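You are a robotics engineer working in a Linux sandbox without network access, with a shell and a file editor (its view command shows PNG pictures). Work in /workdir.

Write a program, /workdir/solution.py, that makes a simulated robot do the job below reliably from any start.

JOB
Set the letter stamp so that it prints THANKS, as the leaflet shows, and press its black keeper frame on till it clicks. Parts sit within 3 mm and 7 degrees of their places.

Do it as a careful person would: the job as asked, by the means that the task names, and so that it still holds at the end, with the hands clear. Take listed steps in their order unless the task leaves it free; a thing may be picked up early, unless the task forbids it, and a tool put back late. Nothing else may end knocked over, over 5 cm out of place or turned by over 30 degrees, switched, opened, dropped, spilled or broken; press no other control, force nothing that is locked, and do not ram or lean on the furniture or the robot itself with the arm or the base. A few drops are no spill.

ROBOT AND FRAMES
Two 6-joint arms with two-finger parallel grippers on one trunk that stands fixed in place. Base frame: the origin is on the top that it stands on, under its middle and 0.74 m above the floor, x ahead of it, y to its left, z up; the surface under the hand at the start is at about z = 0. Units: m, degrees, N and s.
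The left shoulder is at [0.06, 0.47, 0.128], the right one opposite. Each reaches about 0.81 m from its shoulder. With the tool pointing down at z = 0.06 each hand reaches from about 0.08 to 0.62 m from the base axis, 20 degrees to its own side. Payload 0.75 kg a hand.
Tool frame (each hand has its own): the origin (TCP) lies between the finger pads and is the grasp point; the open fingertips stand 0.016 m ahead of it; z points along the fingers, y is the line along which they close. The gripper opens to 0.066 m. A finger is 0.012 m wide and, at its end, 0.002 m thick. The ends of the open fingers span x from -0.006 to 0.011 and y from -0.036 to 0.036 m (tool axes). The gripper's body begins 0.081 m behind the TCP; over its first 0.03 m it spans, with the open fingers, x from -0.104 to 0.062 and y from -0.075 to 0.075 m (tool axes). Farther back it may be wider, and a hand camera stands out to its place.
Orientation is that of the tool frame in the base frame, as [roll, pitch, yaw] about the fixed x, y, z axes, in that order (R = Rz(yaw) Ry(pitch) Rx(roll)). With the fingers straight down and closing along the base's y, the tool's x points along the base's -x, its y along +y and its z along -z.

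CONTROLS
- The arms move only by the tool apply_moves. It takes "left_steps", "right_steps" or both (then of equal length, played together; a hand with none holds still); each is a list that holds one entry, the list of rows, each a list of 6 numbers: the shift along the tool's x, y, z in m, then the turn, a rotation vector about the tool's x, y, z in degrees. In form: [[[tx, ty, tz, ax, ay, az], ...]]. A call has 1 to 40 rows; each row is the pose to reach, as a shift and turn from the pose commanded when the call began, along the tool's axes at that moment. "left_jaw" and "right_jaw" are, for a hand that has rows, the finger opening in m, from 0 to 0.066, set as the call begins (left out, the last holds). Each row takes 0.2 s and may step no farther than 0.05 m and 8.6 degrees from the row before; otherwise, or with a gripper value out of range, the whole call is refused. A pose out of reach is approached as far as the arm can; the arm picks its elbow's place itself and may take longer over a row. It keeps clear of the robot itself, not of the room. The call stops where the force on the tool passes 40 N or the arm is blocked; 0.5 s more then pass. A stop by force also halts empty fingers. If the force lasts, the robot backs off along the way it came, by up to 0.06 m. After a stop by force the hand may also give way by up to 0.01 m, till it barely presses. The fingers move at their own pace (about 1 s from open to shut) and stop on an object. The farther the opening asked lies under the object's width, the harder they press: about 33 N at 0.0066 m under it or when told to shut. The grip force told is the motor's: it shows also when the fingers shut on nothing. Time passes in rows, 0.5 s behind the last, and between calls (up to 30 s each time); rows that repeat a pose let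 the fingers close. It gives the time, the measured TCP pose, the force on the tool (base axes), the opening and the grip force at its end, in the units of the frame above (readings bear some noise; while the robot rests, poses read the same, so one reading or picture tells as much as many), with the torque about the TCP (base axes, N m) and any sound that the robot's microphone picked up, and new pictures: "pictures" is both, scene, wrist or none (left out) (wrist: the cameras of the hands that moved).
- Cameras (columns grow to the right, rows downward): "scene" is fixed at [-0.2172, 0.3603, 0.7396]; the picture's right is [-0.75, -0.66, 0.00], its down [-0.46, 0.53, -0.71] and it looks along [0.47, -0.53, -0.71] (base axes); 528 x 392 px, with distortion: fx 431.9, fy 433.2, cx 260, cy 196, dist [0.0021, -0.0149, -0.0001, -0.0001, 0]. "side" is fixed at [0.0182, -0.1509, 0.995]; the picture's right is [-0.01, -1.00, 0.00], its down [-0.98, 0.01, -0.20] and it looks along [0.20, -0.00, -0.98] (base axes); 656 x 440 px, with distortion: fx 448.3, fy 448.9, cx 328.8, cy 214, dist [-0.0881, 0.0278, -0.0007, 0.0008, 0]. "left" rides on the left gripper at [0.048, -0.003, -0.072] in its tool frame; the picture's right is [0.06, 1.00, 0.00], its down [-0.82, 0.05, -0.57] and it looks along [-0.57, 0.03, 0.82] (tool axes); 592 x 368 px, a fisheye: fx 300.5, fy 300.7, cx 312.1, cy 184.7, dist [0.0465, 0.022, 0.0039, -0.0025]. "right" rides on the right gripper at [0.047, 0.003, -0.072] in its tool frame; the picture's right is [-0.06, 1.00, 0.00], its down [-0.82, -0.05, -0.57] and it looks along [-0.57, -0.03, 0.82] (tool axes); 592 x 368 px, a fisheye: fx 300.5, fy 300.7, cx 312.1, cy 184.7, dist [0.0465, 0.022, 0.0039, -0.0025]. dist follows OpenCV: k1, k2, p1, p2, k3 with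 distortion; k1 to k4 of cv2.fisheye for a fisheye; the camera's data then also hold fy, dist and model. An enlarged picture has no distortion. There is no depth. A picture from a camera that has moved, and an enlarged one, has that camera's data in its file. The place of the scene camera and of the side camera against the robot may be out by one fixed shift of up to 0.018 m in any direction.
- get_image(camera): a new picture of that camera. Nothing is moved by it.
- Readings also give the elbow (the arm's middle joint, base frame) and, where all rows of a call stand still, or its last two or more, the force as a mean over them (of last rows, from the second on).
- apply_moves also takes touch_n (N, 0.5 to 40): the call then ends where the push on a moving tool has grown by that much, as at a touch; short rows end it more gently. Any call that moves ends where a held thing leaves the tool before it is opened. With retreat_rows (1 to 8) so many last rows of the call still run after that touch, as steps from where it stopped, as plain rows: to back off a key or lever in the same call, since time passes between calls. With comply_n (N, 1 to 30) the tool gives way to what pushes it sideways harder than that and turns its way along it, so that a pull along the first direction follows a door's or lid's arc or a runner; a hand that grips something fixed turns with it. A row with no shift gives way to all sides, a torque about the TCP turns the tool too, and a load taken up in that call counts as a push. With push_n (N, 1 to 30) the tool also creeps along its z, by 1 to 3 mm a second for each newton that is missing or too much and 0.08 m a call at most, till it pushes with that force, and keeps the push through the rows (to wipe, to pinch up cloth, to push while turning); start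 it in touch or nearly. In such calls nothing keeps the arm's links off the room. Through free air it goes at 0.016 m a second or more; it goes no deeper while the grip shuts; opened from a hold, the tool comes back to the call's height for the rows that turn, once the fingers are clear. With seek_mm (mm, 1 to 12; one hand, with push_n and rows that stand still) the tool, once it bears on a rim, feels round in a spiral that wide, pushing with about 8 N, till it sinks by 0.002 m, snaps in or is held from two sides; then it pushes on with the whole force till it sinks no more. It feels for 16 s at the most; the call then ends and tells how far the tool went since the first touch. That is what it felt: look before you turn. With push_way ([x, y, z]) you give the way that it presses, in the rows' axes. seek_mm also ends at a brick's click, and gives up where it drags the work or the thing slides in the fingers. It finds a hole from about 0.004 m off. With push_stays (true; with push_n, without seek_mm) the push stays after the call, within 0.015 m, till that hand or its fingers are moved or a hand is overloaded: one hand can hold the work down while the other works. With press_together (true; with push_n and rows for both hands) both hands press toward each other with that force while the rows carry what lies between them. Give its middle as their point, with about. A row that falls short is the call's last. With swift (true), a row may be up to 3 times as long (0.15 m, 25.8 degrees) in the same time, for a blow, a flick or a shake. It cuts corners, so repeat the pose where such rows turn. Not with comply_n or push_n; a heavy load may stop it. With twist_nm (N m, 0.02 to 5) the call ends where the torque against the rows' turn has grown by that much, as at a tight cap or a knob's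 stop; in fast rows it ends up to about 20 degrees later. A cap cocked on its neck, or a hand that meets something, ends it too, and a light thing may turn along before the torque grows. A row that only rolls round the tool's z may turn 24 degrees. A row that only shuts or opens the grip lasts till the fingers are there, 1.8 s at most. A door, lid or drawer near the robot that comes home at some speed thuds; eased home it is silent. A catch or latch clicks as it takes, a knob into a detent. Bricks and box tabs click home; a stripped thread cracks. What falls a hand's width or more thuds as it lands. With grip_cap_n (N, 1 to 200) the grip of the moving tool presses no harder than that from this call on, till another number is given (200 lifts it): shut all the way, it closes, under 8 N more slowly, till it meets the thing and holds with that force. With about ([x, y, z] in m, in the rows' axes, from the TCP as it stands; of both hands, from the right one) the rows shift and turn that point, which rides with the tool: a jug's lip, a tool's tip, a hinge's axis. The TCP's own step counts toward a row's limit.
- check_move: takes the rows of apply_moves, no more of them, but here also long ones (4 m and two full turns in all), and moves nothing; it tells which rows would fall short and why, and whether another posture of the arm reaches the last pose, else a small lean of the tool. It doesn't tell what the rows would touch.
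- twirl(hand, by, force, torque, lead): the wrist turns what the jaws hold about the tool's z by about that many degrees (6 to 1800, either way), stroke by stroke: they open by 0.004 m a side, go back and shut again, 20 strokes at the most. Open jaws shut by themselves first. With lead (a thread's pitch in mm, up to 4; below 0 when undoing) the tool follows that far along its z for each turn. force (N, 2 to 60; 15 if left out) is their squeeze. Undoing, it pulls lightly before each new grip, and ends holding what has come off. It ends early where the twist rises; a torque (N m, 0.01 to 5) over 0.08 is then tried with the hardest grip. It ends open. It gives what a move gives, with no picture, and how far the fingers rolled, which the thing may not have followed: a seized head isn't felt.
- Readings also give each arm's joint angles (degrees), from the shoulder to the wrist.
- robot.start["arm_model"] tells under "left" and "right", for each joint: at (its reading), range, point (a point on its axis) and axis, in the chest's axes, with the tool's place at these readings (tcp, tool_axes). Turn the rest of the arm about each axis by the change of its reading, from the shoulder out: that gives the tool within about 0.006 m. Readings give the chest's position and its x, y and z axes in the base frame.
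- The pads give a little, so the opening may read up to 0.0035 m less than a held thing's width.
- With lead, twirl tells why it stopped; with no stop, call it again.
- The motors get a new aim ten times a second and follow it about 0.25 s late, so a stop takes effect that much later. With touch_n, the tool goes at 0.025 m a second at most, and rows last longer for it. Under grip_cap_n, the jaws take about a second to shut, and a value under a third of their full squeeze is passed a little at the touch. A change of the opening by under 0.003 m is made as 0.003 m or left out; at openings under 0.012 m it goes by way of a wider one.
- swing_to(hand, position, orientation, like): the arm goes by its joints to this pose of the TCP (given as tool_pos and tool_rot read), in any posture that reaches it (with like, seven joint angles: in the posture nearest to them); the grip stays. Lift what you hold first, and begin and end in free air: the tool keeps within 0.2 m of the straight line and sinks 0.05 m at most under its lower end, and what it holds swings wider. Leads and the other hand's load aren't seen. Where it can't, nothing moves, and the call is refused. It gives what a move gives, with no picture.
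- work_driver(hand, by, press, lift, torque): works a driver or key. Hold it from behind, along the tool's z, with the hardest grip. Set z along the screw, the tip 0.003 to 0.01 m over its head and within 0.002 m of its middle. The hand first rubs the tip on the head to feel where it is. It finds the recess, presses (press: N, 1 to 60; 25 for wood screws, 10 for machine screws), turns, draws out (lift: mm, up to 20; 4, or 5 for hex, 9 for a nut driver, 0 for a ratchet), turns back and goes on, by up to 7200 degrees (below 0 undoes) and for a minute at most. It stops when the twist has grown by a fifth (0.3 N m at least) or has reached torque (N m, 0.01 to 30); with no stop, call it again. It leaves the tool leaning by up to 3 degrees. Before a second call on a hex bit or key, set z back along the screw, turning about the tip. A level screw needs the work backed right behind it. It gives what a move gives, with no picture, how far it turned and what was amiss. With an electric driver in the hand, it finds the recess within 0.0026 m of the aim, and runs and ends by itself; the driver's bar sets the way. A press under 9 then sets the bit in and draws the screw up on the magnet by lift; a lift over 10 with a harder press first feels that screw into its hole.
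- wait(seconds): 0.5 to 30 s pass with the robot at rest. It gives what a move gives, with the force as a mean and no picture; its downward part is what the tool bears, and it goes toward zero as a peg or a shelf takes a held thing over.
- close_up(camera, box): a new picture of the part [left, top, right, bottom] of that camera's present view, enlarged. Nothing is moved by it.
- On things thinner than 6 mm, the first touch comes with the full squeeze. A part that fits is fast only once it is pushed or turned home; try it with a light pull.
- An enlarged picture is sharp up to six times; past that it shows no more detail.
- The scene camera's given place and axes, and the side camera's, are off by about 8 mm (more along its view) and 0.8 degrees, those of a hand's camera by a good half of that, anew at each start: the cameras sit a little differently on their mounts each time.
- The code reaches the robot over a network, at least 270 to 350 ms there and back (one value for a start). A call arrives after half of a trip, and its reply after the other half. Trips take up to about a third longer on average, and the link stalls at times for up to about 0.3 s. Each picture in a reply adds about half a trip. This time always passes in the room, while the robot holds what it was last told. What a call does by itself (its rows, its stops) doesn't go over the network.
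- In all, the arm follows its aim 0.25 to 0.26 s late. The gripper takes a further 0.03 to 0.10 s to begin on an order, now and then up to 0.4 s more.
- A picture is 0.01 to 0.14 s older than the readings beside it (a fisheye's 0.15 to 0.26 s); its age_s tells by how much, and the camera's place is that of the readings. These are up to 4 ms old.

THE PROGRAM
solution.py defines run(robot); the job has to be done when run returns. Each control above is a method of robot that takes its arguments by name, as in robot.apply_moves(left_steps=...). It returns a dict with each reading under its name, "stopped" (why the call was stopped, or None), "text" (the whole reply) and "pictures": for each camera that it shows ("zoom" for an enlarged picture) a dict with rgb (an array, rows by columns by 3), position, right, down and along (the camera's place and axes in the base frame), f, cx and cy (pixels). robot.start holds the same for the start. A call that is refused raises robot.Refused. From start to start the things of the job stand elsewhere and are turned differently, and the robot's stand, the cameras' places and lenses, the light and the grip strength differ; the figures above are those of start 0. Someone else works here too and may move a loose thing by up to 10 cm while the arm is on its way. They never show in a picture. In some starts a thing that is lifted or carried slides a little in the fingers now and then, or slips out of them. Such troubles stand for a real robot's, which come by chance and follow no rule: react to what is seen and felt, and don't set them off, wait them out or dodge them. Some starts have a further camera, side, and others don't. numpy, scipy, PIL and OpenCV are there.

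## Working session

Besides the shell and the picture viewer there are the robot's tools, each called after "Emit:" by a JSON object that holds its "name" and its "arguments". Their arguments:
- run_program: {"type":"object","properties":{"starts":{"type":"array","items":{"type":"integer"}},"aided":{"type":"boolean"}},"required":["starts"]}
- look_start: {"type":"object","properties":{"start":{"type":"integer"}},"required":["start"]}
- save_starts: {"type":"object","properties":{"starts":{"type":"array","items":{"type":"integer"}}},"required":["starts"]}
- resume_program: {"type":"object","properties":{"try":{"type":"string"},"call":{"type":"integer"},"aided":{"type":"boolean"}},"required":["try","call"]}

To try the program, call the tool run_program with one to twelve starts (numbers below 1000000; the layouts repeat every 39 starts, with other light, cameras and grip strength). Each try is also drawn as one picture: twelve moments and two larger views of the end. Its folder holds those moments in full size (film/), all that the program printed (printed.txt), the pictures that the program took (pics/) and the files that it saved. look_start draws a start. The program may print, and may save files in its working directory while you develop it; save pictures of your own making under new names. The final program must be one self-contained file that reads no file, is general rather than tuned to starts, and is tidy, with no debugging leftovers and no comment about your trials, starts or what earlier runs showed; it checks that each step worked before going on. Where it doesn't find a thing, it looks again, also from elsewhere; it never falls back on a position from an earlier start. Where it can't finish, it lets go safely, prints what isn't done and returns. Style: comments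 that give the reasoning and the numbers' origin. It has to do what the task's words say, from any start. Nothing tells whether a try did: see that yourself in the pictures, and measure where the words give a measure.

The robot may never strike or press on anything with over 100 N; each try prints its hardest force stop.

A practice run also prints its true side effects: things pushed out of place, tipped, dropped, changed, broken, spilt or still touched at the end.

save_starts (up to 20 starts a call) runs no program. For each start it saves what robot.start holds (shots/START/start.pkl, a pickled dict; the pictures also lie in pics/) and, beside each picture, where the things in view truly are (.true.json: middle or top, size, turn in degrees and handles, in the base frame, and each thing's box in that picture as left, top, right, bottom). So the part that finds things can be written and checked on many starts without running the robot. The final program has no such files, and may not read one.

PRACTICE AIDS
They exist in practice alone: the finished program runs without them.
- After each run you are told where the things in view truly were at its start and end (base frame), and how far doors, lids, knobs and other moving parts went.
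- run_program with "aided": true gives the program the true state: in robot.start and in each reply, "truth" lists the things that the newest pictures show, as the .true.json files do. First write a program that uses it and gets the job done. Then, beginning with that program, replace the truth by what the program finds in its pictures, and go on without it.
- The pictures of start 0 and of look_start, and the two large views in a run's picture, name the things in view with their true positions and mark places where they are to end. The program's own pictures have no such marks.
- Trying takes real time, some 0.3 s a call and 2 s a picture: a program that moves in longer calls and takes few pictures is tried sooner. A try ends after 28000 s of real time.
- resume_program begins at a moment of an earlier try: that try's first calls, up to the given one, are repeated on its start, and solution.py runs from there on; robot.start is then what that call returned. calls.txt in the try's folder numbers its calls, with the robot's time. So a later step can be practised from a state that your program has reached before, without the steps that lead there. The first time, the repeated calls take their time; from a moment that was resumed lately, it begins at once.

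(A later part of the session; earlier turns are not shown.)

```bash
cd /workdir; cat src/40_belief.py src/50_search.py src/55_fallen.py
```

```text
# ---------------------------------------------------------------- what the robot believes

class Belief:
    """A Kalman filter over each arm's joint errors, each hand camera's seat and each thing's pose.

    The hands truly lie degrees off their readings. Every sighting of a thing that stands level on
    the table tells how far, so the filter calibrates the arms while it tracks the things."""

    JOINT_ERROR = np.array([1, 1, 1, 3, 3, 3]) * DEG      # before any sighting; mostly in the wrist
    DRIFT = 0.12 * DEG                                    # its change over a radian of travel
    CAMERA_ERROR = spread_of(3, 5, 0.35, 0.35)

    def __init__(self):
        self.slots, self.things, self.joints, self.widths = {}, {}, {}, {}
        self.state, self.spread = np.zeros(0), np.zeros((0, 0))
        self.fallen = set()      # the blocks that must be stood up on the table before their letters can be read
        self.start_over()

    def start_over(self):
        """Forget all things and all certainty, but keep the arms' errors as the best guess."""
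        self.things, errors = {}, self.state.copy()
        for hand in HANDS:
            self.restart(hand, np.diag(self.JOINT_ERROR ** 2))
            self.restart(hand + " camera", self.CAMERA_ERROR)
        self.state[:len(errors)] = errors

    def restart(self, name, spread):
        if name not in self.slots:
            self.slots[name] = slice(len(self.state), len(self.state) + 6)
            self.state, self.spread = np.pad(self.state, (0, 6)), np.pad(self.spread, (0, 6))
        slot = self.slots[name]
        self.state[slot], self.spread[slot], self.spread[:, slot] = 0, 0, 0
        self.spread[slot, slot] = spread

    def loosen(self, name, spread):
        self.spread[self.slots[name], self.slots[name]] += spread

    def place(self, name, T, spread, carrier=None):
        """Put a thing at the pose T (base frame), from now on riding with a hand or another thing."""
        self.things[name] = (carrier, inverse(self.pose(carrier)) @ T)
        self.restart(name, spread)

    def carrier(self, name):
        return self.things[name][0] if name in self.things else None

    def moved(self, hand, joints, width):
        travel = abs(joints - self.joints.get(hand, joints)).sum()
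        self.joints[hand], self.widths[hand] = joints, width
        known = np.diag(self.spread)[self.slots[hand]] < self.JOINT_ERROR ** 2
        self.loosen(hand, np.diag(known * (self.DRIFT ** 2 * travel + (0.02 * DEG) ** 2)))

    def joint_errors(self, hand):
        return self.state[self.slots[hand]]

    def pose(self, name, view=None, state=None):
        """The pose in the base frame of a hand's tool, a camera or a thing; now, or as in a view."""
        if name is None:
            return np.eye(4)
        own = (self.state if state is None else state)[self.slots[name]]
        if name in HANDS:
            return tool_pose(name, (view.joints if view and view.hand == name else self.joints[name]) + own)
        hand = name.split()[0]
        carrier, seat = self.things.get(name) or (hand, CAMERA[hand])
        return self.pose(carrier, view, state) @ seat @ from_twist(own)

    def camera(self, view, state=None):
        return self.pose(view.hand + " camera", view, state)

    def seen_from(self, view, name, state=None):
        return inverse(self.camera(view, state)) @ self.pose(name, view, state)

    def miss(self, view, name, seen, state):
        """The twist from a pose in a view to where a state has the thing, and its change with the state."""
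        def twist(state):
            return to_twist(inverse(seen) @ self.seen_from(view, name, state))
        involved, link = {view.hand, view.hand + " camera"}, name
        while link is not None:
            involved.add(link)
            link = self.carrier(link)
        miss, slopes = twist(state), np.zeros((6, len(state)))
        for link in involved:
            for k in range(len(state))[self.slots[link]]:
                nudged = state.copy()
                nudged[k] += 1e-6
                slopes[:, k] = (twist(nudged) - miss) / 1e-6
        return miss, slopes

    def shape(self, name, view):
        if name == "mount":
            return mount_shape("".join(letter for letter in WORD if self.carrier(letter) == name))
        if name in HANDS:
            return fingers_shape(round(view.width / MM, 1))
        return FALLEN if name in self.fallen else SHAPES[name]

    def scene(self, view, name):
        """The fingers and the things near the named one, which may hide parts of it."""
        here = self.pose(name, view)[:3, 3]
        near = [n for n in self.things if norm(self.pose(n, view)[:3, 3] - here) < 0.15]
        others = [n for n in near if n != name and not (name == "mount" and n in WORD and self.carrier(n) == name)]
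        fingers = [(self.shape(view.hand, view), self.seen_from(view, view.hand))]
        return [] if name in HANDS else fingers + [(SHAPES[n], self.seen_from(view, n)) for n in others]

    def fit(self, view, name, slack=0):
        """Fit a thing (or, by a hand's name, its fingers) in a view; slack adds to the covariance of its pose."""
        expected = self.seen_from(view, name)
        slopes = self.miss(view, name, expected, self.state)[1]
        return align(view, self.shape(name, view), expected, slopes @ self.spread @ slopes.T + slack, self.scene(view, name))

    def bearing(self, view, name, seen):
        """What a letter spotted from afar (camera's frame) tells: the ray to its face and, roughly, its turn."""
        face = np.array([0, 0, BLOCK_TOP - MM])
        ray = face - inverse(seen)[:3, 3]
        sideways = np.linalg.svd(ray[None])[2][1:] / (0.5 * MM + 0.002 * norm(ray))
        rows = np.vstack([np.c_[sideways, np.cross(face, sideways)], np.eye(6)[5] / (5 * DEG)])
        miss, slopes = self.miss(view, name, seen, self.state)
        prior = np.linalg.inv(slopes @ self.spread @ slopes.T + 1e-12 * np.eye(6))
        left = np.linalg.solve(prior + rows.T @ rows, prior @ miss)
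        return Fit(seen, rows.T @ rows, np.zeros(6), miss @ prior @ (miss - left), 1.0)

    def absorb(self, view, name, fit):
        state, unit = self.state, np.eye(len(self.state))
        for _ in range(3):      # relinearised, as the first corrections are several degrees
            miss, slopes = self.miss(view, name, fit.pose, state)
            miss = miss - slopes @ (state - self.state)
            spread = np.linalg.solve(unit + self.spread @ slopes.T @ fit.information @ slopes, self.spread)
            state = self.state + spread @ slopes.T @ (fit.pull - fit.information @ miss)
        self.state, self.spread = state, (spread + spread.T) / 2

    def observe(self, view, name, least=0.6):
        """Fit a thing in a view and, if at least that share of its edges agrees, believe it."""
        fit = self.fit(view, name)
        if fit.share >= least:
            self.absorb(view, name, fit)
        return fit.share >= least


# ---------------------------------------------------------------- searching pictures from above

class Plan:
    """A level grid in the base frame; rows run along y and columns along x."""

    def __init__(self, low, high, cell):
        self.low, self.cell = np.array(low, float), cell
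        self.grid = np.stack(np.meshgrid(*(np.arange(a, b, cell) for a, b in zip(low, high))), -1)

    def index(self, places):
        cells = np.rint((np.asarray(places)[..., :2] - self.low) / self.cell).astype(int)
        return np.clip(cells[..., 1], 0, self.grid.shape[0] - 1), np.clip(cells[..., 0], 0, self.grid.shape[1] - 1)

    def look(self, belief, view, z):
        """A view laid on the plane at height z, and how steeply (a cosine, 0 if unseen) it sees each cell."""
        camera = belief.camera(view)
        points = apply(inverse(camera), np.dstack([self.grid, np.full(self.grid.shape[:2], z)]))
        pixels = view.project(points)
        steepness = (camera[2, 3] - z) / norm(points) * view.contains(pixels) * (points[..., 2] > 0.01)
        return view.sample(view.smooth, pixels), steepness * (view.sample(hand_cover(belief, view), pixels) < 0.01)

    def mosaic(self, belief, views, z, feature):
        """feature(image, seen) of the view that sees each cell most steeply, and which cells are seen at all."""
        best, out = np.full(self.grid.shape[:2], 0.5), None
        for view in views:
            image, steepness = self.look(belief, view, z)
            values, steepness = feature(image, steepness > 0.5), cv2.erode(steepness, np.ones((3, 3)))
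            out = np.zeros_like(values) if out is None else out
            out[steepness > best] = values[steepness > best]
            best = np.maximum(best, steepness)
        return out, best > 0.5


def hand_cover(belief, view):
    """The part of a picture that the fingers and what they hold cover."""
    cover = np.zeros(view.rgb.shape[:2], np.float32)
    for name in [view.hand] + view.held:
        T = belief.seen_from(view, name)
        for corners in belief.shape(name, view).corners:
            # The lens bends straight edges, so each solid is drawn from a mesh of small triangles.
            for triangle in ConvexHull(corners).simplices:
                pixels = view.project(apply(T, MESH @ corners[triangle]))
                cv2.fillPoly(cover, [np.rint(np.clip(pixels, -3000, 3000)).astype(np.int32)], 1)
    return cv2.dilate(cover, np.ones((7, 7)))


MESH = np.vstack([np.linspace(a, b, 8) for a, b in zip(np.eye(3), np.roll(np.eye(3), -1, 0))])


def peaks(score, apart, least, most):
    """Rows and columns of a map's highest local peaks."""
    found = np.argwhere((score >= cv2.dilate(score, np.ones((apart, apart)))) & (score > least))
    return found[np.argsort(-score[tuple(found.T)])[:most]]


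def letter_bank():
    """Every letter's face at every 5 degrees and a pixel a millimetre, ready for normalised correlation."""
    faces, masks, labels = [], [], []
    for letter in STROKES:
        face, mask = np.full((250, 250), 0.3, np.float32), np.zeros((250, 250), np.float32)
        face[35:215, 55:195], mask[25:225, 45:205] = 1, 1
        face = cv2.GaussianBlur(face - 0.8 * ink(letter, 2.8), (0, 0), 11)      # as bold and blurred as from afar
        for degrees in range(0, 360, 5):
            turn = cv2.getRotationMatrix2D((124.5, 124.5), -degrees, 1)
            small, inside = (cv2.resize(cv2.warpAffine(image, turn, (250, 250)), (25, 25), interpolation=cv2.INTER_AREA).ravel()
                             for image in (face, mask))
            inside = inside > 0.5
            small = (small - small[inside].mean()) * inside
            faces.append(small / norm(small))
            masks.append(inside)
            labels.append((letter, degrees * DEG))
    return np.array(faces), np.array(masks[:72], np.float32), labels


FACES, FACE_MASKS, FACE_LABELS = letter_bank()


def likenesses(patches):
    """Correlation of flattened patches with each of FACES."""
    variance = patches ** 2 @ FACE_MASKS.T - (patches @ FACE_MASKS.T) ** 2 / FACE_MASKS.sum(1)
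    return patches @ FACES.T / np.tile(np.sqrt(np.maximum(variance, 1)), len(STROKES))


def shows_letter(view, T, letter):
    """Whether the block fitted at T (camera's frame) bears that letter, the right way up."""
    face = np.dstack([*np.mgrid[-12:13, -12:13][::-1] * MM, np.full((25, 25), (PLATE_TOP + BLOCK_TOP) / 2)])
    likeness = likenesses(view.sample(view.smooth, view.project(apply(T, face))).min(2).reshape(1, -1))[0]
    return likeness[FACE_LABELS.index((letter, 0))] > max(likeness.max() - 0.06, 0.4)


def find_letters(belief, view):
    """The upright blocks in a view, as (likeness, letter, pose in the camera's frame), best first."""
    camera = belief.camera(view)
    height = camera[2, 3] - PLATE_TOP
    plan = Plan(camera[:2, 3] - 1.2 * height, camera[:2, 3] + 1.2 * height, MM)
    image, steepness = plan.look(belief, view, (PLATE_TOP + BLOCK_TOP) / 2)
    white = image.min(2)
    usable = cv2.erode((steepness > 0.62).astype(np.uint8), np.ones((17, 17)), borderValue=0)
    usable[:16], usable[-16:], usable[:, :16], usable[:, -16:] = 0, 0, 0, 0
    plates = cv2.morphologyEx(white, cv2.MORPH_CLOSE, np.ones((5, 5)))
    blobs = (cv2.GaussianBlur(plates, (0, 0), 5) - cv2.GaussianBlur(plates, (0, 0), 12)) * usable
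    found = []
    for row, column in peaks(blobs, 15, 3, 40):
        patches = np.lib.stride_tricks.sliding_window_view(white[row - 16:row + 17, column - 16:column + 17], (25, 25))
        likeness = likenesses(patches.reshape(81, -1))
        shift, face = np.unravel_index(likeness.argmax(), likeness.shape)
        letter, yaw = FACE_LABELS[face]
        place = plan.grid[row + shift // 9 - 4, column + shift % 9 - 4]
        found.append((likeness.max(), letter, inverse(camera) @ pose(*place, 0, yaw)))
    return sorted((f for f in found if f[0] > MAYBE), key=lambda f: -f[0])


# Likenesses: faces seen steeply reach 0.85 and more. From aslant they fall to 0.7, where one letter
# may pass for another (up to 0.8) and so may the leaflet's drawings (up to 0.75).
MAYBE, LIKELY, SURE = 0.72, 0.8, 0.85


TABLE = Plan((-0.02, -0.5), (0.64, 0.5), 2 * MM)


def shades(image, seen):
    """The logarithms of the colours, counted from the table's, which fills most of a view."""
    shade = np.log(image + 5)
    return shade - np.median(shade[seen], 0)


def unlike_table(shade):
    """Whether a colour differs from the table's apart from its brightness. The table's
    own stay under 0.08 in this measure, shadows included; grey things show 0.17 and more."""
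    return norm(shade - shade.mean(-1, keepdims=True)) > 0.12


def is_maple(shade):
    """Maple is both brighter and redder than the keeper: 1 to 1.6 in this measure against -0.4 to 0.25."""
    return np.median(2 * shade[:, 0] - shade[:, 2]) > 0.6


def edge_ways(image, _):
    """The way across each cell's edge as cosine and sine of twice its angle, so that it is the same
    whichever side is brighter. Its length goes from 0 on the plain table to 1 on any clear edge."""
    shade = np.log(image + 12)
    dx, dy = (cv2.Sobel(shade, -1, *order) / 8 for order in ((1, 0), (0, 1)))
    return np.dstack([(dx ** 2 - dy ** 2).sum(2), (2 * dx * dy).sum(2)]) / ((dx ** 2 + dy ** 2).sum(2)[..., None] + 0.06 ** 2)


def find_bar(belief, views, name):
    """The pose of the mount or the keeper, or None. The keeper may lie on its cradle, the table, the mount or the letters."""
    bottoms = [0] if name == "mount" else [KEEPER_REST, 0, MOUNT_TOP, MOUNT_TOP - POCKET_DEPTH + BLOCK_TOP]
    found = [bar for bottom in bottoms for bar in bars_at(belief, views, name, bottom)]
    return max(found, key=lambda bar: bar[0])[1] if found else None


def bars_at(belief, views, name, bottom):
    """Scores and poses of bars with six openings and bare table round them, unlike their drawings
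    in the leaflet. Only the mount is maple."""
    edges = SHAPES[name].edges[SHAPES[name].edges[:, 2] > SHAPES[name].edges[:, 2].max() - 0.1 * MM]
    ways, shade = (TABLE.mosaic(belief, views, bottom + edges[0, 2], feature)[0] for feature in (edge_ways, shades))
    ways = cv2.split(cv2.GaussianBlur(ways, (0, 0), 0.7))
    yaws, scores = np.arange(0, 180, 3) * DEG, []
    for yaw in yaws:
        groups = []      # the rails' edges and the rungs' edges must both be there
        for group, across in ((abs(edges[:, 3]) > 0.5, yaw + np.pi / 2), (abs(edges[:, 3]) < 0.5, yaw)):
            cells = np.rint(apply(pose(yaw=yaw), edges[group, :3]) / TABLE.cell).astype(int) + 45
            kernel = np.zeros((91, 91), np.float32)
            np.add.at(kernel, (cells[:, 1], cells[:, 0]), 1 / group.sum())
            field = ways[0] * float(np.cos(2 * across)) + ways[1] * float(np.sin(2 * across))
            groups.append(np.maximum(cv2.filter2D(field, -1, kernel, borderType=cv2.BORDER_CONSTANT), 0))
        scores.append(np.sqrt(groups[0] * groups[1]))
    score, which = np.max(scores, 0), np.argmax(scores, 0)
    for cell in map(tuple, peaks(score, 31, 0.3, 8)):
        T = pose(*TABLE.grid[cell], bottom, yaws[which[cell]])
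        rails, beside = (shade[TABLE.index(apply(T, [(x * MM, s * y * MM, 0) for x in range(-70, 71, 5) for s in (-1, 1)]))]
                         for y in (16, 42))
        if unlike_table(beside).mean() < 0.7 and is_maple(rails) == (name == "mount"):
            yield score[cell], T


# ---------------------------------------------------------------- blocks that have fallen

# Each block's hue, how far that strays (degrees) and its least saturation under glare, all in white light.
# Maple lies between orange and yellow, at hues of 28 to 38; the blue table's saturation stays under 0.39.
COLOURS = {"T": (0, 12, 0.3), "H": (20.5, 7.5, 0.42), "A": (51, 11, 0.35), "N": (120, 38, 0.25), "K": (222, 14, 0.44), "S": (267, 20, 0.3)}
TABLE_COLOUR = np.array([0.67, 0.81, 1], np.float32)
BLOCK_MIDDLE = np.array([0, 0, 13 * MM])
SMALLEST_PATCH = 120      # square millimetres; a block's narrow side has 400, a brass pin 40


def table_colour(belief, view, clutter):
    image, steepness = TABLE.look(belief, view, 0)
    return np.median(image[(steepness > 0.5) & (clutter == 0)], 0)


def coloured(image, table, letter):
    """The largest patch of a block's colour in an image; the table's colour there tells the light."""
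    hue, saturation, value = cv2.split(cv2.cvtColor(image / table * TABLE_COLOUR, cv2.COLOR_RGB2HSV))
    middle, stray, least = COLOURS[letter]
    mask = (abs((hue - middle + 180) % 360 - 180) < stray) & (saturation > least) & (value > 0.15)
    labels = cv2.connectedComponents(cv2.medianBlur(mask.astype(np.uint8), 3))[1]
    return labels == 1 + np.bincount(labels.ravel(), minlength=2)[1:].argmax()


def find_colour(belief, view, clutter, letter):
    """Roughly where a view shows a block's colour, or None."""
    image, steepness = TABLE.look(belief, view, 0.02)
    usable = (steepness > 0.6) & (clutter <= LOW_CLUTTER)
    patch = coloured(image * usable[..., None], table_colour(belief, view, clutter), letter)
    return TABLE.grid[patch].mean(0) if patch.sum() * (TABLE.cell / MM) ** 2 > SMALLEST_PATCH else None


def crossing(eyes, rays):
    """The point that is nearest to some lines of sight."""
    across = [np.eye(3) - np.outer(ray, ray) / (ray @ ray) for ray in rays]
    return np.linalg.lstsq(np.vstack(across), np.hstack([A @ eye for A, eye in zip(across, eyes)]), rcond=None)[0]


def fit_faces(belief, views, letter):
    """The pose of a block that stands upright at any height, or None unless three views show its letter."""
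    faces = []
    for view in views:
        camera = belief.camera(view)
        faces += [(camera[:3, 3], camera @ seen) for _, which, seen in find_letters(belief, view) if which == letter][:1]
    if len(faces) < 3:
        return None
    face = np.array([0, 0, BLOCK_TOP - MM])
    return pose(*crossing([eye for eye, _ in faces], [apply(T, face) - eye for eye, T in faces]) - face, yaw_of(faces[0][1]))


def fit_colour(belief, patches):
    """The pose in which a block best covers its patches of colour in some enlarged views, and their overlap."""
    eyes, rays, seen = [], [], []
    for view, patch in patches:
        camera, lens, middle = belief.camera(view), view.lens, np.argwhere(patch).mean(0)[::-1]
        pixels = middle + np.mgrid[-10:11, -10:11].reshape(2, -1).T * 2 * MM * lens["f"] / camera[2, 3]
        eyes.append(camera[:3, 3])
        rays.append(np.c_[(pixels - [lens["cx"], lens["cy"]]) / lens["f"], np.ones(len(pixels))] @ camera[:3, :3].T)
        seen.append(view.sample(patch.astype(np.float32), pixels[None])[0] > 0.5)
    eyes, rays, seen = np.array(eyes), np.array(rays, np.float32), np.array(seen)
    middle = crossing(eyes, rays.mean(1))

    def overlap(T):
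        eye, ray = apply(inverse(T), eyes).astype(np.float32).T[..., None], (rays @ T[:3, :3].astype(np.float32)).transpose(2, 0, 1)
        depths = []      # at which each ray meets the flange, the body and the face
        for corners in FALLEN.corners:
            low, high = ((f(corners, 0).astype(np.float32)[:, None, None] - eye) / ray for f in (np.min, np.max))
            enters, leaves = np.minimum(low, high).max(0), np.maximum(low, high).min(0)
            depths.append(np.where(enters < leaves, enters, np.inf))
        shown = np.minimum(depths[0], depths[1]) < depths[2]
        return (shown & seen).sum() / (shown | seen).sum()

    draws, centred = np.random.default_rng(0), pose(*-BLOCK_MIDDLE)
    best = [pose(*middle) @ from_twist([0, 0, 0, *turn]) @ centred for turn in Rotation.random(1500, draws).as_rotvec()]
    for keep, size in ((24, 1), (16, 0.7), (8, 0.5), (4, 0.3), (2, 0.15)):
        sizes = size * np.repeat([2 * MM, 9 * DEG], 3)
        best = [max([T] + [T @ inverse(centred) @ from_twist(twist) @ centred for twist in draws.standard_normal((60, 6)) * sizes], key=overlap)
                for T in sorted(best, key=overlap)[-keep:]]
    return max(((T, overlap(T)) for T in best), key=lambda fit: fit[1])
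```

```bash
cd /workdir; cat src/60_room.py src/65_arm.py src/68_plan.py
```

```text
# ---------------------------------------------------------------- what is in the way

LEAFLET_RISE, LEAFLET_TOP = 2.0, 0.27      # it leans back by 27 degrees
TALL_CLUTTER, LOW_CLUTTER = 0.145, 0.032   # the chalkboard's height; and a block's, which is more than a ball's
TRUNK_RADIUS = 0.032                       # a pole 0.021 m in radius, and a margin


def survey_clutter(belief, views):
    """How high the things that are not part of the job stand over each cell of the table."""
    shade, seen = TABLE.mosaic(belief, views, 0, shades)
    covered = seen & unlike_table(shade) & (grown(heights_of(belief, belief.things), 0.016) == 0)
    covered = cv2.morphologyEx(covered.astype(np.uint8), cv2.MORPH_OPEN, np.ones((5, 5)))
    heights = np.zeros(covered.shape, np.float32)
    # Nothing can be set down on the keeper's cradle or on the robot's flat feet.
    heights[heights_of(belief, ["keeper"]) > 0] = 0.003
    for middle, radius in (((0, 0), 0.06), (SHOULDER["left"][:2], 0.13), (SHOULDER["right"][:2], 0.13)):
        away = norm(TABLE.grid - middle)
        heights[away < radius - 0.015], covered[away < radius + 0.01] = 0.02, 0
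    count, labels = cv2.connectedComponents(covered)
    for label in range(1, count):
        part = labels == label
        places = TABLE.grid[part]
        if np.ptp(places[:, 1]) > 0.3:
            rows = np.flatnonzero(part.any(1))
            front = TABLE.grid[rows, part[rows].argmax(1)].astype(np.float32)
            dx, dy, x, y = cv2.fitLine(front, cv2.DIST_WELSCH, 0.003, 1e-4, 1e-3).ravel()
            behind = (TABLE.grid - (x, y)) @ np.array([dy, -dx]) * np.sign(dy)
            beside = (TABLE.grid - (x, y)) @ np.array([dx, dy])
            part = (beside > beside[part].min()) & (beside < beside[part].max())
            heights = np.maximum(heights, np.clip(behind * LEAFLET_RISE, 0, LEAFLET_TOP) * part)
        else:
            heights[part] = TALL_CLUTTER if len(places) * TABLE.cell ** 2 > 0.045 ** 2 else LOW_CLUTTER
    return grown(heights.astype(np.float32), 0.008)


def carved(clutter, belief, view):
    """The clutter, cut down from above for as long as a view shows bare table through its top."""
    shade = np.log(view.smooth + 5) - np.log(table_colour(belief, view, clutter) + 5)
    bare = (hand_cover(belief, view) == 0) & ~unlike_table(shade)
    bare, clutter = cv2.erode(bare.astype(np.float32), np.ones((5, 5))), clutter.copy()
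    for z in np.arange(LEAFLET_TOP, -0.005, -0.01):
        points = apply(inverse(belief.camera(view)), np.dstack([TABLE.grid, np.full(clutter.shape, z)]))
        pixels = view.project(points)
        free = (view.sample(bare, pixels) > 0.99) & view.contains(pixels) & (points[..., 2] > 0.03)
        clutter[free & (clutter > z) & (clutter < z + 0.011)] = max(z, 0)
    return clutter


def grown(heights, margin):
    size = 2 * int(round(margin / TABLE.cell)) + 1
    return cv2.dilate(heights, cv2.getStructuringElement(cv2.MORPH_ELLIPSE, (size, size)))


def heights_of(belief, names):
    heights = np.zeros(TABLE.grid.shape[:2], np.float32)
    solids = [apply(belief.pose(name), corners) for name in names for corners in SHAPES[name].corners]
    for corners in sorted(solids, key=lambda c: c[:, 2].max()):
        outline = cv2.convexHull(np.rint((corners[:, :2] - TABLE.low) / TABLE.cell * 8).astype(np.int32))
        cv2.fillConvexPoly(heights, outline, float(corners[:, 2].max()), shift=3)
    return heights


@lru_cache(maxsize=None)
def hand_points(opening):
    """Points over the fingers at an opening, the gripper's body and the wrist, in the tool's frame."""
    points = []
    for back in (0, 6, 12, 18, 26, 36, 50, 70):
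        for x in np.linspace(-0.3 - 0.36 * back, 9.5 + 0.2 * back, 4):
            points += [(x, s * (opening / MM / 2 + y), 15.5 - back) for s in (-1, 1) for y in (0.1 * back, 2.2 + 0.42 * back)]
    # The body is a cross: the fingers' rail along y and a bracket along -x, on a hub that bears the camera.
    points += [(x, y, z) for x in (-17, 0, 17) for y in np.linspace(-75, 75, 11) for z in (-81, -111)]
    points += [(x, y, z) for x in np.linspace(-104, 62, 12) for y in (-20, 0, 20) for z in (-81, -111)]
    points += [(62 * np.cos(a), 62 * np.sin(a), z) for a in np.arange(24) * 15 * DEG for z in (-81, -111, -150, -200)]
    points += [(x, y, -65) for x in (35, 65) for y in (-22, 0, 22)]      # the camera
    return np.array(points) * MM


class Obstacles:
    """The clutter and all but some of the job's things, to judge tool poses against."""

    def __init__(self, belief, clutter, without=()):
        self.belief = belief
        standing = [name for name in belief.things if name not in without and belief.carrier(name) not in (*without, *HANDS)]
        self.heights = np.maximum(clutter, heights_of(belief, standing))
        self.near, self.wide = grown(self.heights, 0.002), grown(self.heights, 0.008)

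    def gap(self, points, heights):
        return (points[:, 2] - heights[TABLE.index(points)]).min()

    def margins(self, hand, T, points):
        """The room left to each joint's end, the trunk and the wall; 1 or more is comfortable, below 0 impossible."""
        q = joints_for(hand, T) - self.belief.joint_errors(hand)
        joints = np.minimum(q - JOINT_MIN, JOINT_MAX - q) / (np.array([10, 10, 30, 20, 15, 10]) * DEG)
        # Reaching close in, the upper arm leans back. It would meet the wall beside the robot at 0.29.
        lean_back = np.sin(q[1]) * np.sin(q[0]) * np.sign(SHOULDER[hand][1])
        return np.r_[joints, (norm(points[:, :2]).min() - TRUNK_RADIUS) / 0.03, (0.25 - lean_back) / 0.1]

    def strain(self, hand, T, opening):
        """How awkward a pose near the table is, with the way down to it; infinite if it can't be taken."""
        points, hover = apply(T, hand_points(opening)), at_height(T, max(T[2, 3], TRAVEL_HEIGHT))
        margins = self.margins(hand, T, points)
        if margins.min() < 0 or self.gap(points, self.near) < 0.5 * MM or lean_of(T) > MOST_LEAN:
            return np.inf
        margins = np.minimum(margins, self.margins(hand, hover, points))
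        if margins.min() < 0:
            return np.inf
        # A nearly stretched arm is soft and lands millimetres off, so the elbow counts most.
        cramp = np.maximum(1 - margins, 0) ** 2 @ [1, 1, 8, 1, 1, 1, 1, 1]
        return cramp + (self.gap(points, self.wide) < 0.5 * MM) + (lean_of(T) / (25 * DEG)) ** 2

    def route(self, hand, start, goal, carried):
        """Corners of the lowest clear way between two tool poses, or None. carried: points riding with the tool."""
        middle = joints_for(hand, start) / 2 + joints_for(hand, goal) / 2
        side = np.sign(SHOULDER[hand][1])
        detour = pose(0.27, 0.15 * side, 0, -side * 57 * DEG - middle[5]) @ DOWN      # free of wall, trunk and leaflet
        lowest = max(TRAVEL_HEIGHT, min(start[2, 3], goal[2, 3]))
        for z in lowest + np.array([0, 0.04, 0.08, 0.13]):
            for via in ([], [detour]):
                corners = [at_height(start, max(z, start[2, 3]))] + [at_height(T, z) for T in via] + [at_height(goal, max(z, goal[2, 3]))]
                way = [T for a, b in zip(corners, corners[1:]) for T in path_between(hand, a, b)]
                if all(self.passable(hand, T, carried) for T in way[:-1]):
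                    return corners + [goal]
        return None

    def passable(self, hand, T, carried):
        points = apply(T, carried)
        margins = np.delete(self.margins(hand, T, points), 2)      # an arm at full stretch just passes farther in
        return margins.min() > -0.15 and self.gap(points, self.wide) > 0


MOST_LEAN = 57 * DEG      # of the tool: its camera then still clears the table by a centimetre
TRAVEL_HEIGHT = 0.09      # of the TCP: whatever hangs from it then clears the set stamp by 14 mm


# ---------------------------------------------------------------- moving an arm

class Setback(Exception):
    """A step went wrong in a way that a fresh look and another go may mend."""


class Lost(Setback):
    def __init__(self, name, fallen=False):
        super().__init__(f"{name} is not where it was")
        self.name, self.fallen = name, fallen


class Askew(Setback):
    def __init__(self, name):
        super().__init__(f"it can't be seen how {name} sits in the fingers")


PAD = np.array([4.5, 0, 11]) * MM                     # the middle of what the fingers touch, in the tool's frame
PADS = PAD + np.array([[0, -15, 0], [0, 15, 0]]) * MM      # and of each pad, opened for a block


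def in_rows(start, end):
    """Even steps from one pose to another, none beyond what a row may go (0.05 m and 8.6 degrees)."""
    twist = to_twist(inverse(start) @ end)
    count = int(max(norm(twist[:3]) / 0.048, norm(twist[3:]) / (8.2 * DEG))) + 1
    return [start @ from_twist(twist * (k + 1) / count) for k in range(count)]


class Arm:
    """Takes true tool poses and tells the motors what gets them there, allowing for the joints' errors,
    their sag and their friction. A joint stops short of its aim, so it is led in the way it goes."""

    COMPLIANCE = np.array([0, 0.21, 0.17, 0.7, 0.7, 0]) * DEG      # a joint's give for each N m

    def __init__(self, robot, belief, hand):
        self.robot, self.belief, self.hand = robot, belief, hand
        self.grasp, self.heard = None, ""
        self.read(robot.start)
        self.lose_track()

    def read(self, reply):
        measured = pose(*reply[self.hand + "_tool_pos"], *np.radians(reply[self.hand + "_tool_rot"][::-1]))
        self.reply, self.reading, self.width = reply, joints_for(self.hand, measured), reply[self.hand + "_width"]
        self.heard += reply.get("heard") or ""
        self.belief.moved(self.hand, self.reading, self.width)

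    def lose_track(self):
        """At the start and after a stop, the commanded pose is known only to be near the measured one."""
        self.aim, self.goal = tool_pose(self.hand, self.reading), self.reading
        self.way, self.trim, self.aim_known = np.zeros(6), np.zeros(6), False

    @property
    def pose(self):
        return self.belief.pose(self.hand)

    @property
    def held(self):
        return [name for name in self.belief.things if self.belief.carrier(name) == self.hand]

    def readings_for(self, T):
        return joints_for(self.hand, T, least_bend=12 * DEG) - self.belief.joint_errors(self.hand)

    def aim_for(self, q, way):
        # Degrees of sag and play, fitted to slow moves of each joint in both directions.
        fore = FOREARM * np.sin(q[1] + q[2])
        reach = fore + UPPER_ARM * np.sin(q[1]) + ELBOW_OFFSET * np.cos(q[1])
        sag = np.array([0, 2.6 * reach, 1.6 * fore, 0, 0, 0]) * DEG
        play = np.array([0.4, 1.7 * reach, 0.65, 0.15, 0.22, 0.35]) * DEG
        return tool_pose(self.hand, q + way * (play + self.trim) - sag)

    def send(self, aims, jaw=None, **options):
        if jaw is not None:
            options[self.hand + "_jaw"] = float(jaw)
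        aims = [T for start, end in zip([self.aim] + aims, aims) for T in in_rows(start, end)]
        for first in range(0, len(aims), 40):
            part = aims[first:first + 40]
            rows = [(to_twist(inverse(self.aim) @ T) / [1, 1, 1, DEG, DEG, DEG]).tolist() for T in part]
            try:
                self.read(self.robot.apply_moves(**{self.hand + "_steps": [rows]}, **options))
                self.aim, stopped = part[-1], self.reply["stopped"]
            except self.robot.Refused as why:
                stopped = str(why)
            if stopped:
                self.lose_track()
                raise Setback(stopped)

    def follow(self, postures, **options):
        """Go through postures, given as joint readings, and come to rest at the last."""
        way, aims = np.zeros(6), []
        for q in postures:
            going = abs(q - self.goal) > 0.05 * DEG
            way, self.goal = np.where(going, np.sign(q - self.goal), way), np.where(going, q, self.goal)
            aims.append(self.aim_for(q, way))
        # The joints that bear no weight would creep on under their lead, so it is taken off them.
        self.goal, self.way = postures[-1], way * [0, 1, 1, 0, 1, 0]
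        self.send(aims + [aims[-1], self.aim_for(self.goal, self.way)], **options)
        return way

    def line(self, start, goal, step=0.025):
        return [self.readings_for(T) for T in path_between(self.hand, start, goal, step)]

    def travel(self, corners, jaw=None):
        """Go through tool poses, pausing at each so that no corner is cut, to one in free air."""
        postures, last = [], self.pose
        for T in corners:
            if norm(to_twist(inverse(last) @ T)) > MM or not postures:
                postures += self.line(last, T)
                postures.append(postures[-1])
            last = T
        self.trim = np.zeros(6)
        self.follow(postures[:-1], jaw=jaw)
        if not self.aim_known:
            with suppress(self.robot.Refused):
                self.robot.swing_to(hand=self.hand, position=self.aim[:3, 3].tolist(), like=self.reply[self.hand + "_joint angles"],
                                    orientation=Rotation.from_matrix(self.aim[:3, :3]).as_euler("xyz", degrees=True).tolist())
                self.aim_known = True
            self.follow([self.goal])

    def rise(self, dz, step=0.012, **options):
        """Straight up or down from the last goal."""
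        start = tool_pose(self.hand, self.goal + self.belief.joint_errors(self.hand))
        self.follow(self.line(start, raised(start, dz), step), **options)

    def press(self, *forces):
        """Push on what the tool rests on with each force in turn; gives the force read at the end. Each joint
        is wound up by its own share of the load, since merely aiming lower would also push the work aside."""
        heights = np.array([tool_pose(self.hand, self.goal + 1e-4 * unit)[2, 3] for unit in np.eye(6)])
        levers = (tool_pose(self.hand, self.goal)[2, 3] - heights) / 1e-4
        self.send([self.aim_for(self.goal + self.COMPLIANCE * levers * force, self.way) for force in forces + forces[-1:] * 2])
        return self.reply[self.hand + "_ft_force"][2]

    def miss(self, goal, points):
        """How far some points of the tool (tool's frame) lie sideways of their goals, at most."""
        return norm((apply(self.pose, points) - apply(goal, points))[:, :2]).max()

    def settle(self, goal, top, within, points=PADS):
        """Come down on a goal from the height top, again until the readings agree. Small moves only stick
        and slip, but a whole approach repeats to 0.3 mm, so each one is trimmed by the last one's miss."""
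        above = at_height(goal, top)
        run_up = self.readings_for(above) - np.array([0.7, 0, 0, 0.5, 0, 0.9]) * DEG
        for gain in (0.7, 0.4, 0.3, 0.3):
            up = at_height(self.pose, top)
            postures = self.line(self.pose, up) + self.line(up, above) + [run_up] * 2 + [self.readings_for(above)] * 2
            way = self.follow(postures + self.line(above, goal, 0.01))
            if self.miss(goal, points) < within:
                return
            self.trim = np.clip(self.trim + gain * way * (self.goal - self.reading), -DEG, DEG)

    def grip(self, opening):
        self.send([self.aim], jaw=opening)

    def look(self):
        self.send([self.aim], pictures="wrist")
        return View(self.hand, self.reply["pictures"][self.hand], self.reading, self.width, self.held)

    def look_closer(self, view, name):
        """An enlarged picture of a thing that a view has just shown."""
        pixels = view.project(apply(self.belief.seen_from(view, name), np.vstack(SHAPES[name].corners)))
        size = np.array(view.rgb.shape[1::-1])
        box = np.r_[np.clip(pixels.min(0) - 30, 0, size - 100), np.clip(pixels.max(0) + 30, 100, size)]
        picture = self.robot.close_up(camera=self.hand, box=[int(v) for v in box])["pictures"]["zoom"]
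        return View(self.hand, picture, self.reading, self.width, self.held)


# ---------------------------------------------------------------- choosing grasps

Grasp = namedtuple("Grasp", "cost hand pose width crosswise")      # pose: the tool's in the thing's frame
Leg = namedtuple("Leg", "cost grasp target")
NO_WAY = Leg(np.inf, None, None)

FINGERTIPS = np.array([[-0.3, 0, 15.5], [9.5, 0, 15.5]]) * MM
SPARE = 11 * MM                        # the fingers open this much wider than a thing


def grasps_of(places, widths, pitches=range(-40, 41, 10)):
    """Grasps at places (x, z, cost), closing crosswise (along the thing's y) and, with a second width,
    lengthwise. The tool may lean about the line along which it closes, by over 30 degrees as a last resort."""
    return [Grasp(cost + 0.05 * (pitch < 0) + 4 * (abs(pitch) > 30), hand,
                  pose(x * MM, 0, z * MM, (90 * way + turn) * DEG, pitch * DEG) @ DOWN @ pose(*-PAD), width * MM, way == 0)
            for hand in HANDS for x, z, cost in places for way, width in enumerate(widths) for turn in (0, 180)
            for pitch in pitches]


# The fingertips end 5 mm over a block's flange, so they clear the mount when it is seated.
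GRASPS = dict.fromkeys(WORD, grasps_of([(0, 18.5, 0), (0, 24, 1.5)], (19, 15)))
# Turning a fallen block by a quarter, the hand leans about half of that before and half after.
RIGHTING = [grasp._replace(cost=grasp.cost + back, pose=grasp.pose @ pose(z=-3 * back * MM)) for back in (0, 1)
            for grasp in grasps_of([(0, 18.5, 0), (0, 22, 1)], (19, 15), (-55, -48, -40, -30, -15, 0, 15, 30, 40, 48, 55))]
# They end 7 mm under the thin keeper, so it can slide some way without falling, or else just over what it lies on.
# Where there is no room beside it, it is taken through its windows, by the middle rung.
GRASPS["keeper"] = grasps_of([(0, -2.5, 0), (0, 0.5, 0.7)], (42,)) + grasps_of([(0, 5.5, 1.5), (0, 7, 3)], (42, 5))
# The keeper is pressed with the open fingers astride the letters: in the middle and, failing that, toward either
# end. These poses are in the mount's frame and stand about 6 mm over the keeper's rails.
PRESSES = [grasps_of([(x, 41.5, abs(x - places[0]) / 15) for x in places], (19,))
           for places in ((0, -22, 22, -44, 44), (44, 22), (-44, -22))]


# Where a thing may be set down on its way: the stretch of table that both arms reach.
STOPS = [(x, y) for x in (0.15, 0.19, 0.23, 0.27) for y in (-0.16, -0.1, -0.05, 0.0, 0.05, 0.1)]
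STOP_COST = 3.0


def cheapest(options):
    return sorted((option for option in options if option.cost < np.inf), key=lambda option: option.cost)


def overhang(tool):
    """How high over its place a thing must be let go for the fingertips to stay clear; tool is in the thing's frame."""
    return max(0.0, 0.7 * MM - apply(tool, FINGERTIPS)[:, 2].min())


def strained(obstacles, T, grasps, letting_go=False):
    """The grasps that can be had on a thing at T, cheapest first, with the strain there added to their cost."""
    def strain(grasp):
        return obstacles.strain(grasp.hand, raised(T @ grasp.pose, letting_go and overhang(grasp.pose)), grasp.width + SPARE)
    return cheapest(grasp._replace(cost=grasp.cost + strain(grasp)) for grasp in grasps)


def best_leg(obstacles, grasps, targets, letting_go=True):
    legs = [Leg(grasp.cost, grasp, T) for T in targets for grasp in strained(obstacles, T, grasps, letting_go)]
    return (cheapest(legs) + [NO_WAY])[0]


def lies_free(obstacles, name, T):
    """Whether a thing set down at T has bare table under it and for 8 mm round it."""
    low, high = (f(np.vstack(SHAPES[name].corners), 0) for f in (np.min, np.max))
    within = np.mgrid[low[0]:high[0]:0.004, low[1]:high[1]:0.004, 0:high[2]:0.008].reshape(3, -1).T
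    return not obstacles.wide[TABLE.index(apply(T, within))].any()


def free_stops(obstacles, name):
    stops = [pose(x, y, 0, yaw * DEG) for x, y in STOPS for yaw in range(0, 360, 45)]
    return [T for T in stops if lies_free(obstacles, name, T)]


def plan_carry(obstacles, name, grasps, seats):
    """The first leg of the best way to seat a thing, beginning with one of some grasps: straight there, or by
    way of a stop on the table where the other arm takes it over or it is taken another way round.
    Only a crosswise grasp leaves the fingers room between the letters."""
    best = best_leg(obstacles, [g for g in grasps if g.crosswise], seats)
    if best.cost > STOP_COST:
        off_table = [g for g in GRASPS[name] if g.crosswise and not overhang(g.pose)]
        last = cheapest(g for T in seats for g in strained(obstacles, T, off_table))[:24]
        for stop in free_stops(obstacles, name):
            first = best_leg(obstacles, grasps[:12], [stop])
            if first.cost + STOP_COST < best.cost:
                cost = first.cost + STOP_COST + best_leg(obstacles, last, [stop], letting_go=False).cost
                best = first._replace(cost=cost) if cost < best.cost else best
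    return best


def lowest(T):
    """The height of a fallen block's lowest corner."""
    return apply(T, np.vstack(FALLEN.corners))[:, 2].min()


def grounded(T):
    """A fallen block with the same tilt, but on the table at the origin and squared to the axes."""
    level = min(T[:3, 0], T[:3, 1], key=lambda axis: abs(axis[2]))
    return inverse(pose(*apply(T, BLOCK_MIDDLE)[:2], lowest(T), np.arctan2(level[1], level[0]))) @ T


def plan_righting(obstacles, name, T, held=None):
    """The first leg of the best way to stand up the block at T. Where that can't be done at once, it is taken by its
    sides or its ends and laid down with more room and the handier way round; one on its head is laid on its side."""
    stops = free_stops(obstacles, name)
    best = best_leg(obstacles, held or strained(obstacles, T, RIGHTING)[:16], stops)
    if best is not NO_WAY:
        return best
    turns, pitches = ([np.eye(4)], (-20, 0, 20)) if T[2, 2] > -0.6 else ([pose(pitch=np.pi / 2), pose(roll=np.pi / 2)], (-50, -40, 40, 50))
    size = np.ptp(apply(grounded(T), np.vstack(FALLEN.corners)), axis=0) / MM
    above = grasps_of([(0, size[2] / 2 + rise, rise / 2) for rise in (0, 3, 6)], (size[1] + 2, size[0] + 2), pitches)
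    grasps = held or strained(obstacles, T, [g._replace(pose=inverse(grounded(T)) @ g.pose) for g in above])[:8]
    targets = [stop @ grounded(T @ turn) for turn in turns for stop in stops]
    legs = cheapest(best_leg(obstacles, grasps, [target]) for target in targets if lies_free(obstacles, name, target))
    return min(legs[:48], key=lambda leg: leg.cost + best_leg(obstacles, RIGHTING, [leg.target], False).cost, default=NO_WAY)


def seats_of(mount, name):
    """The poses in which a letter or the keeper is right on a mount."""
    seat = pose(z=MOUNT_TOP) if name == "keeper" else pose(POCKETS[WORD.index(name)] * MM, 0, MOUNT_TOP - POCKET_DEPTH)
    either_way = name == "keeper" or name in SAME_UPSIDE_DOWN
    return [mount @ seat @ pose(yaw=yaw) for yaw in ((0, np.pi) if either_way else (0,))]
```

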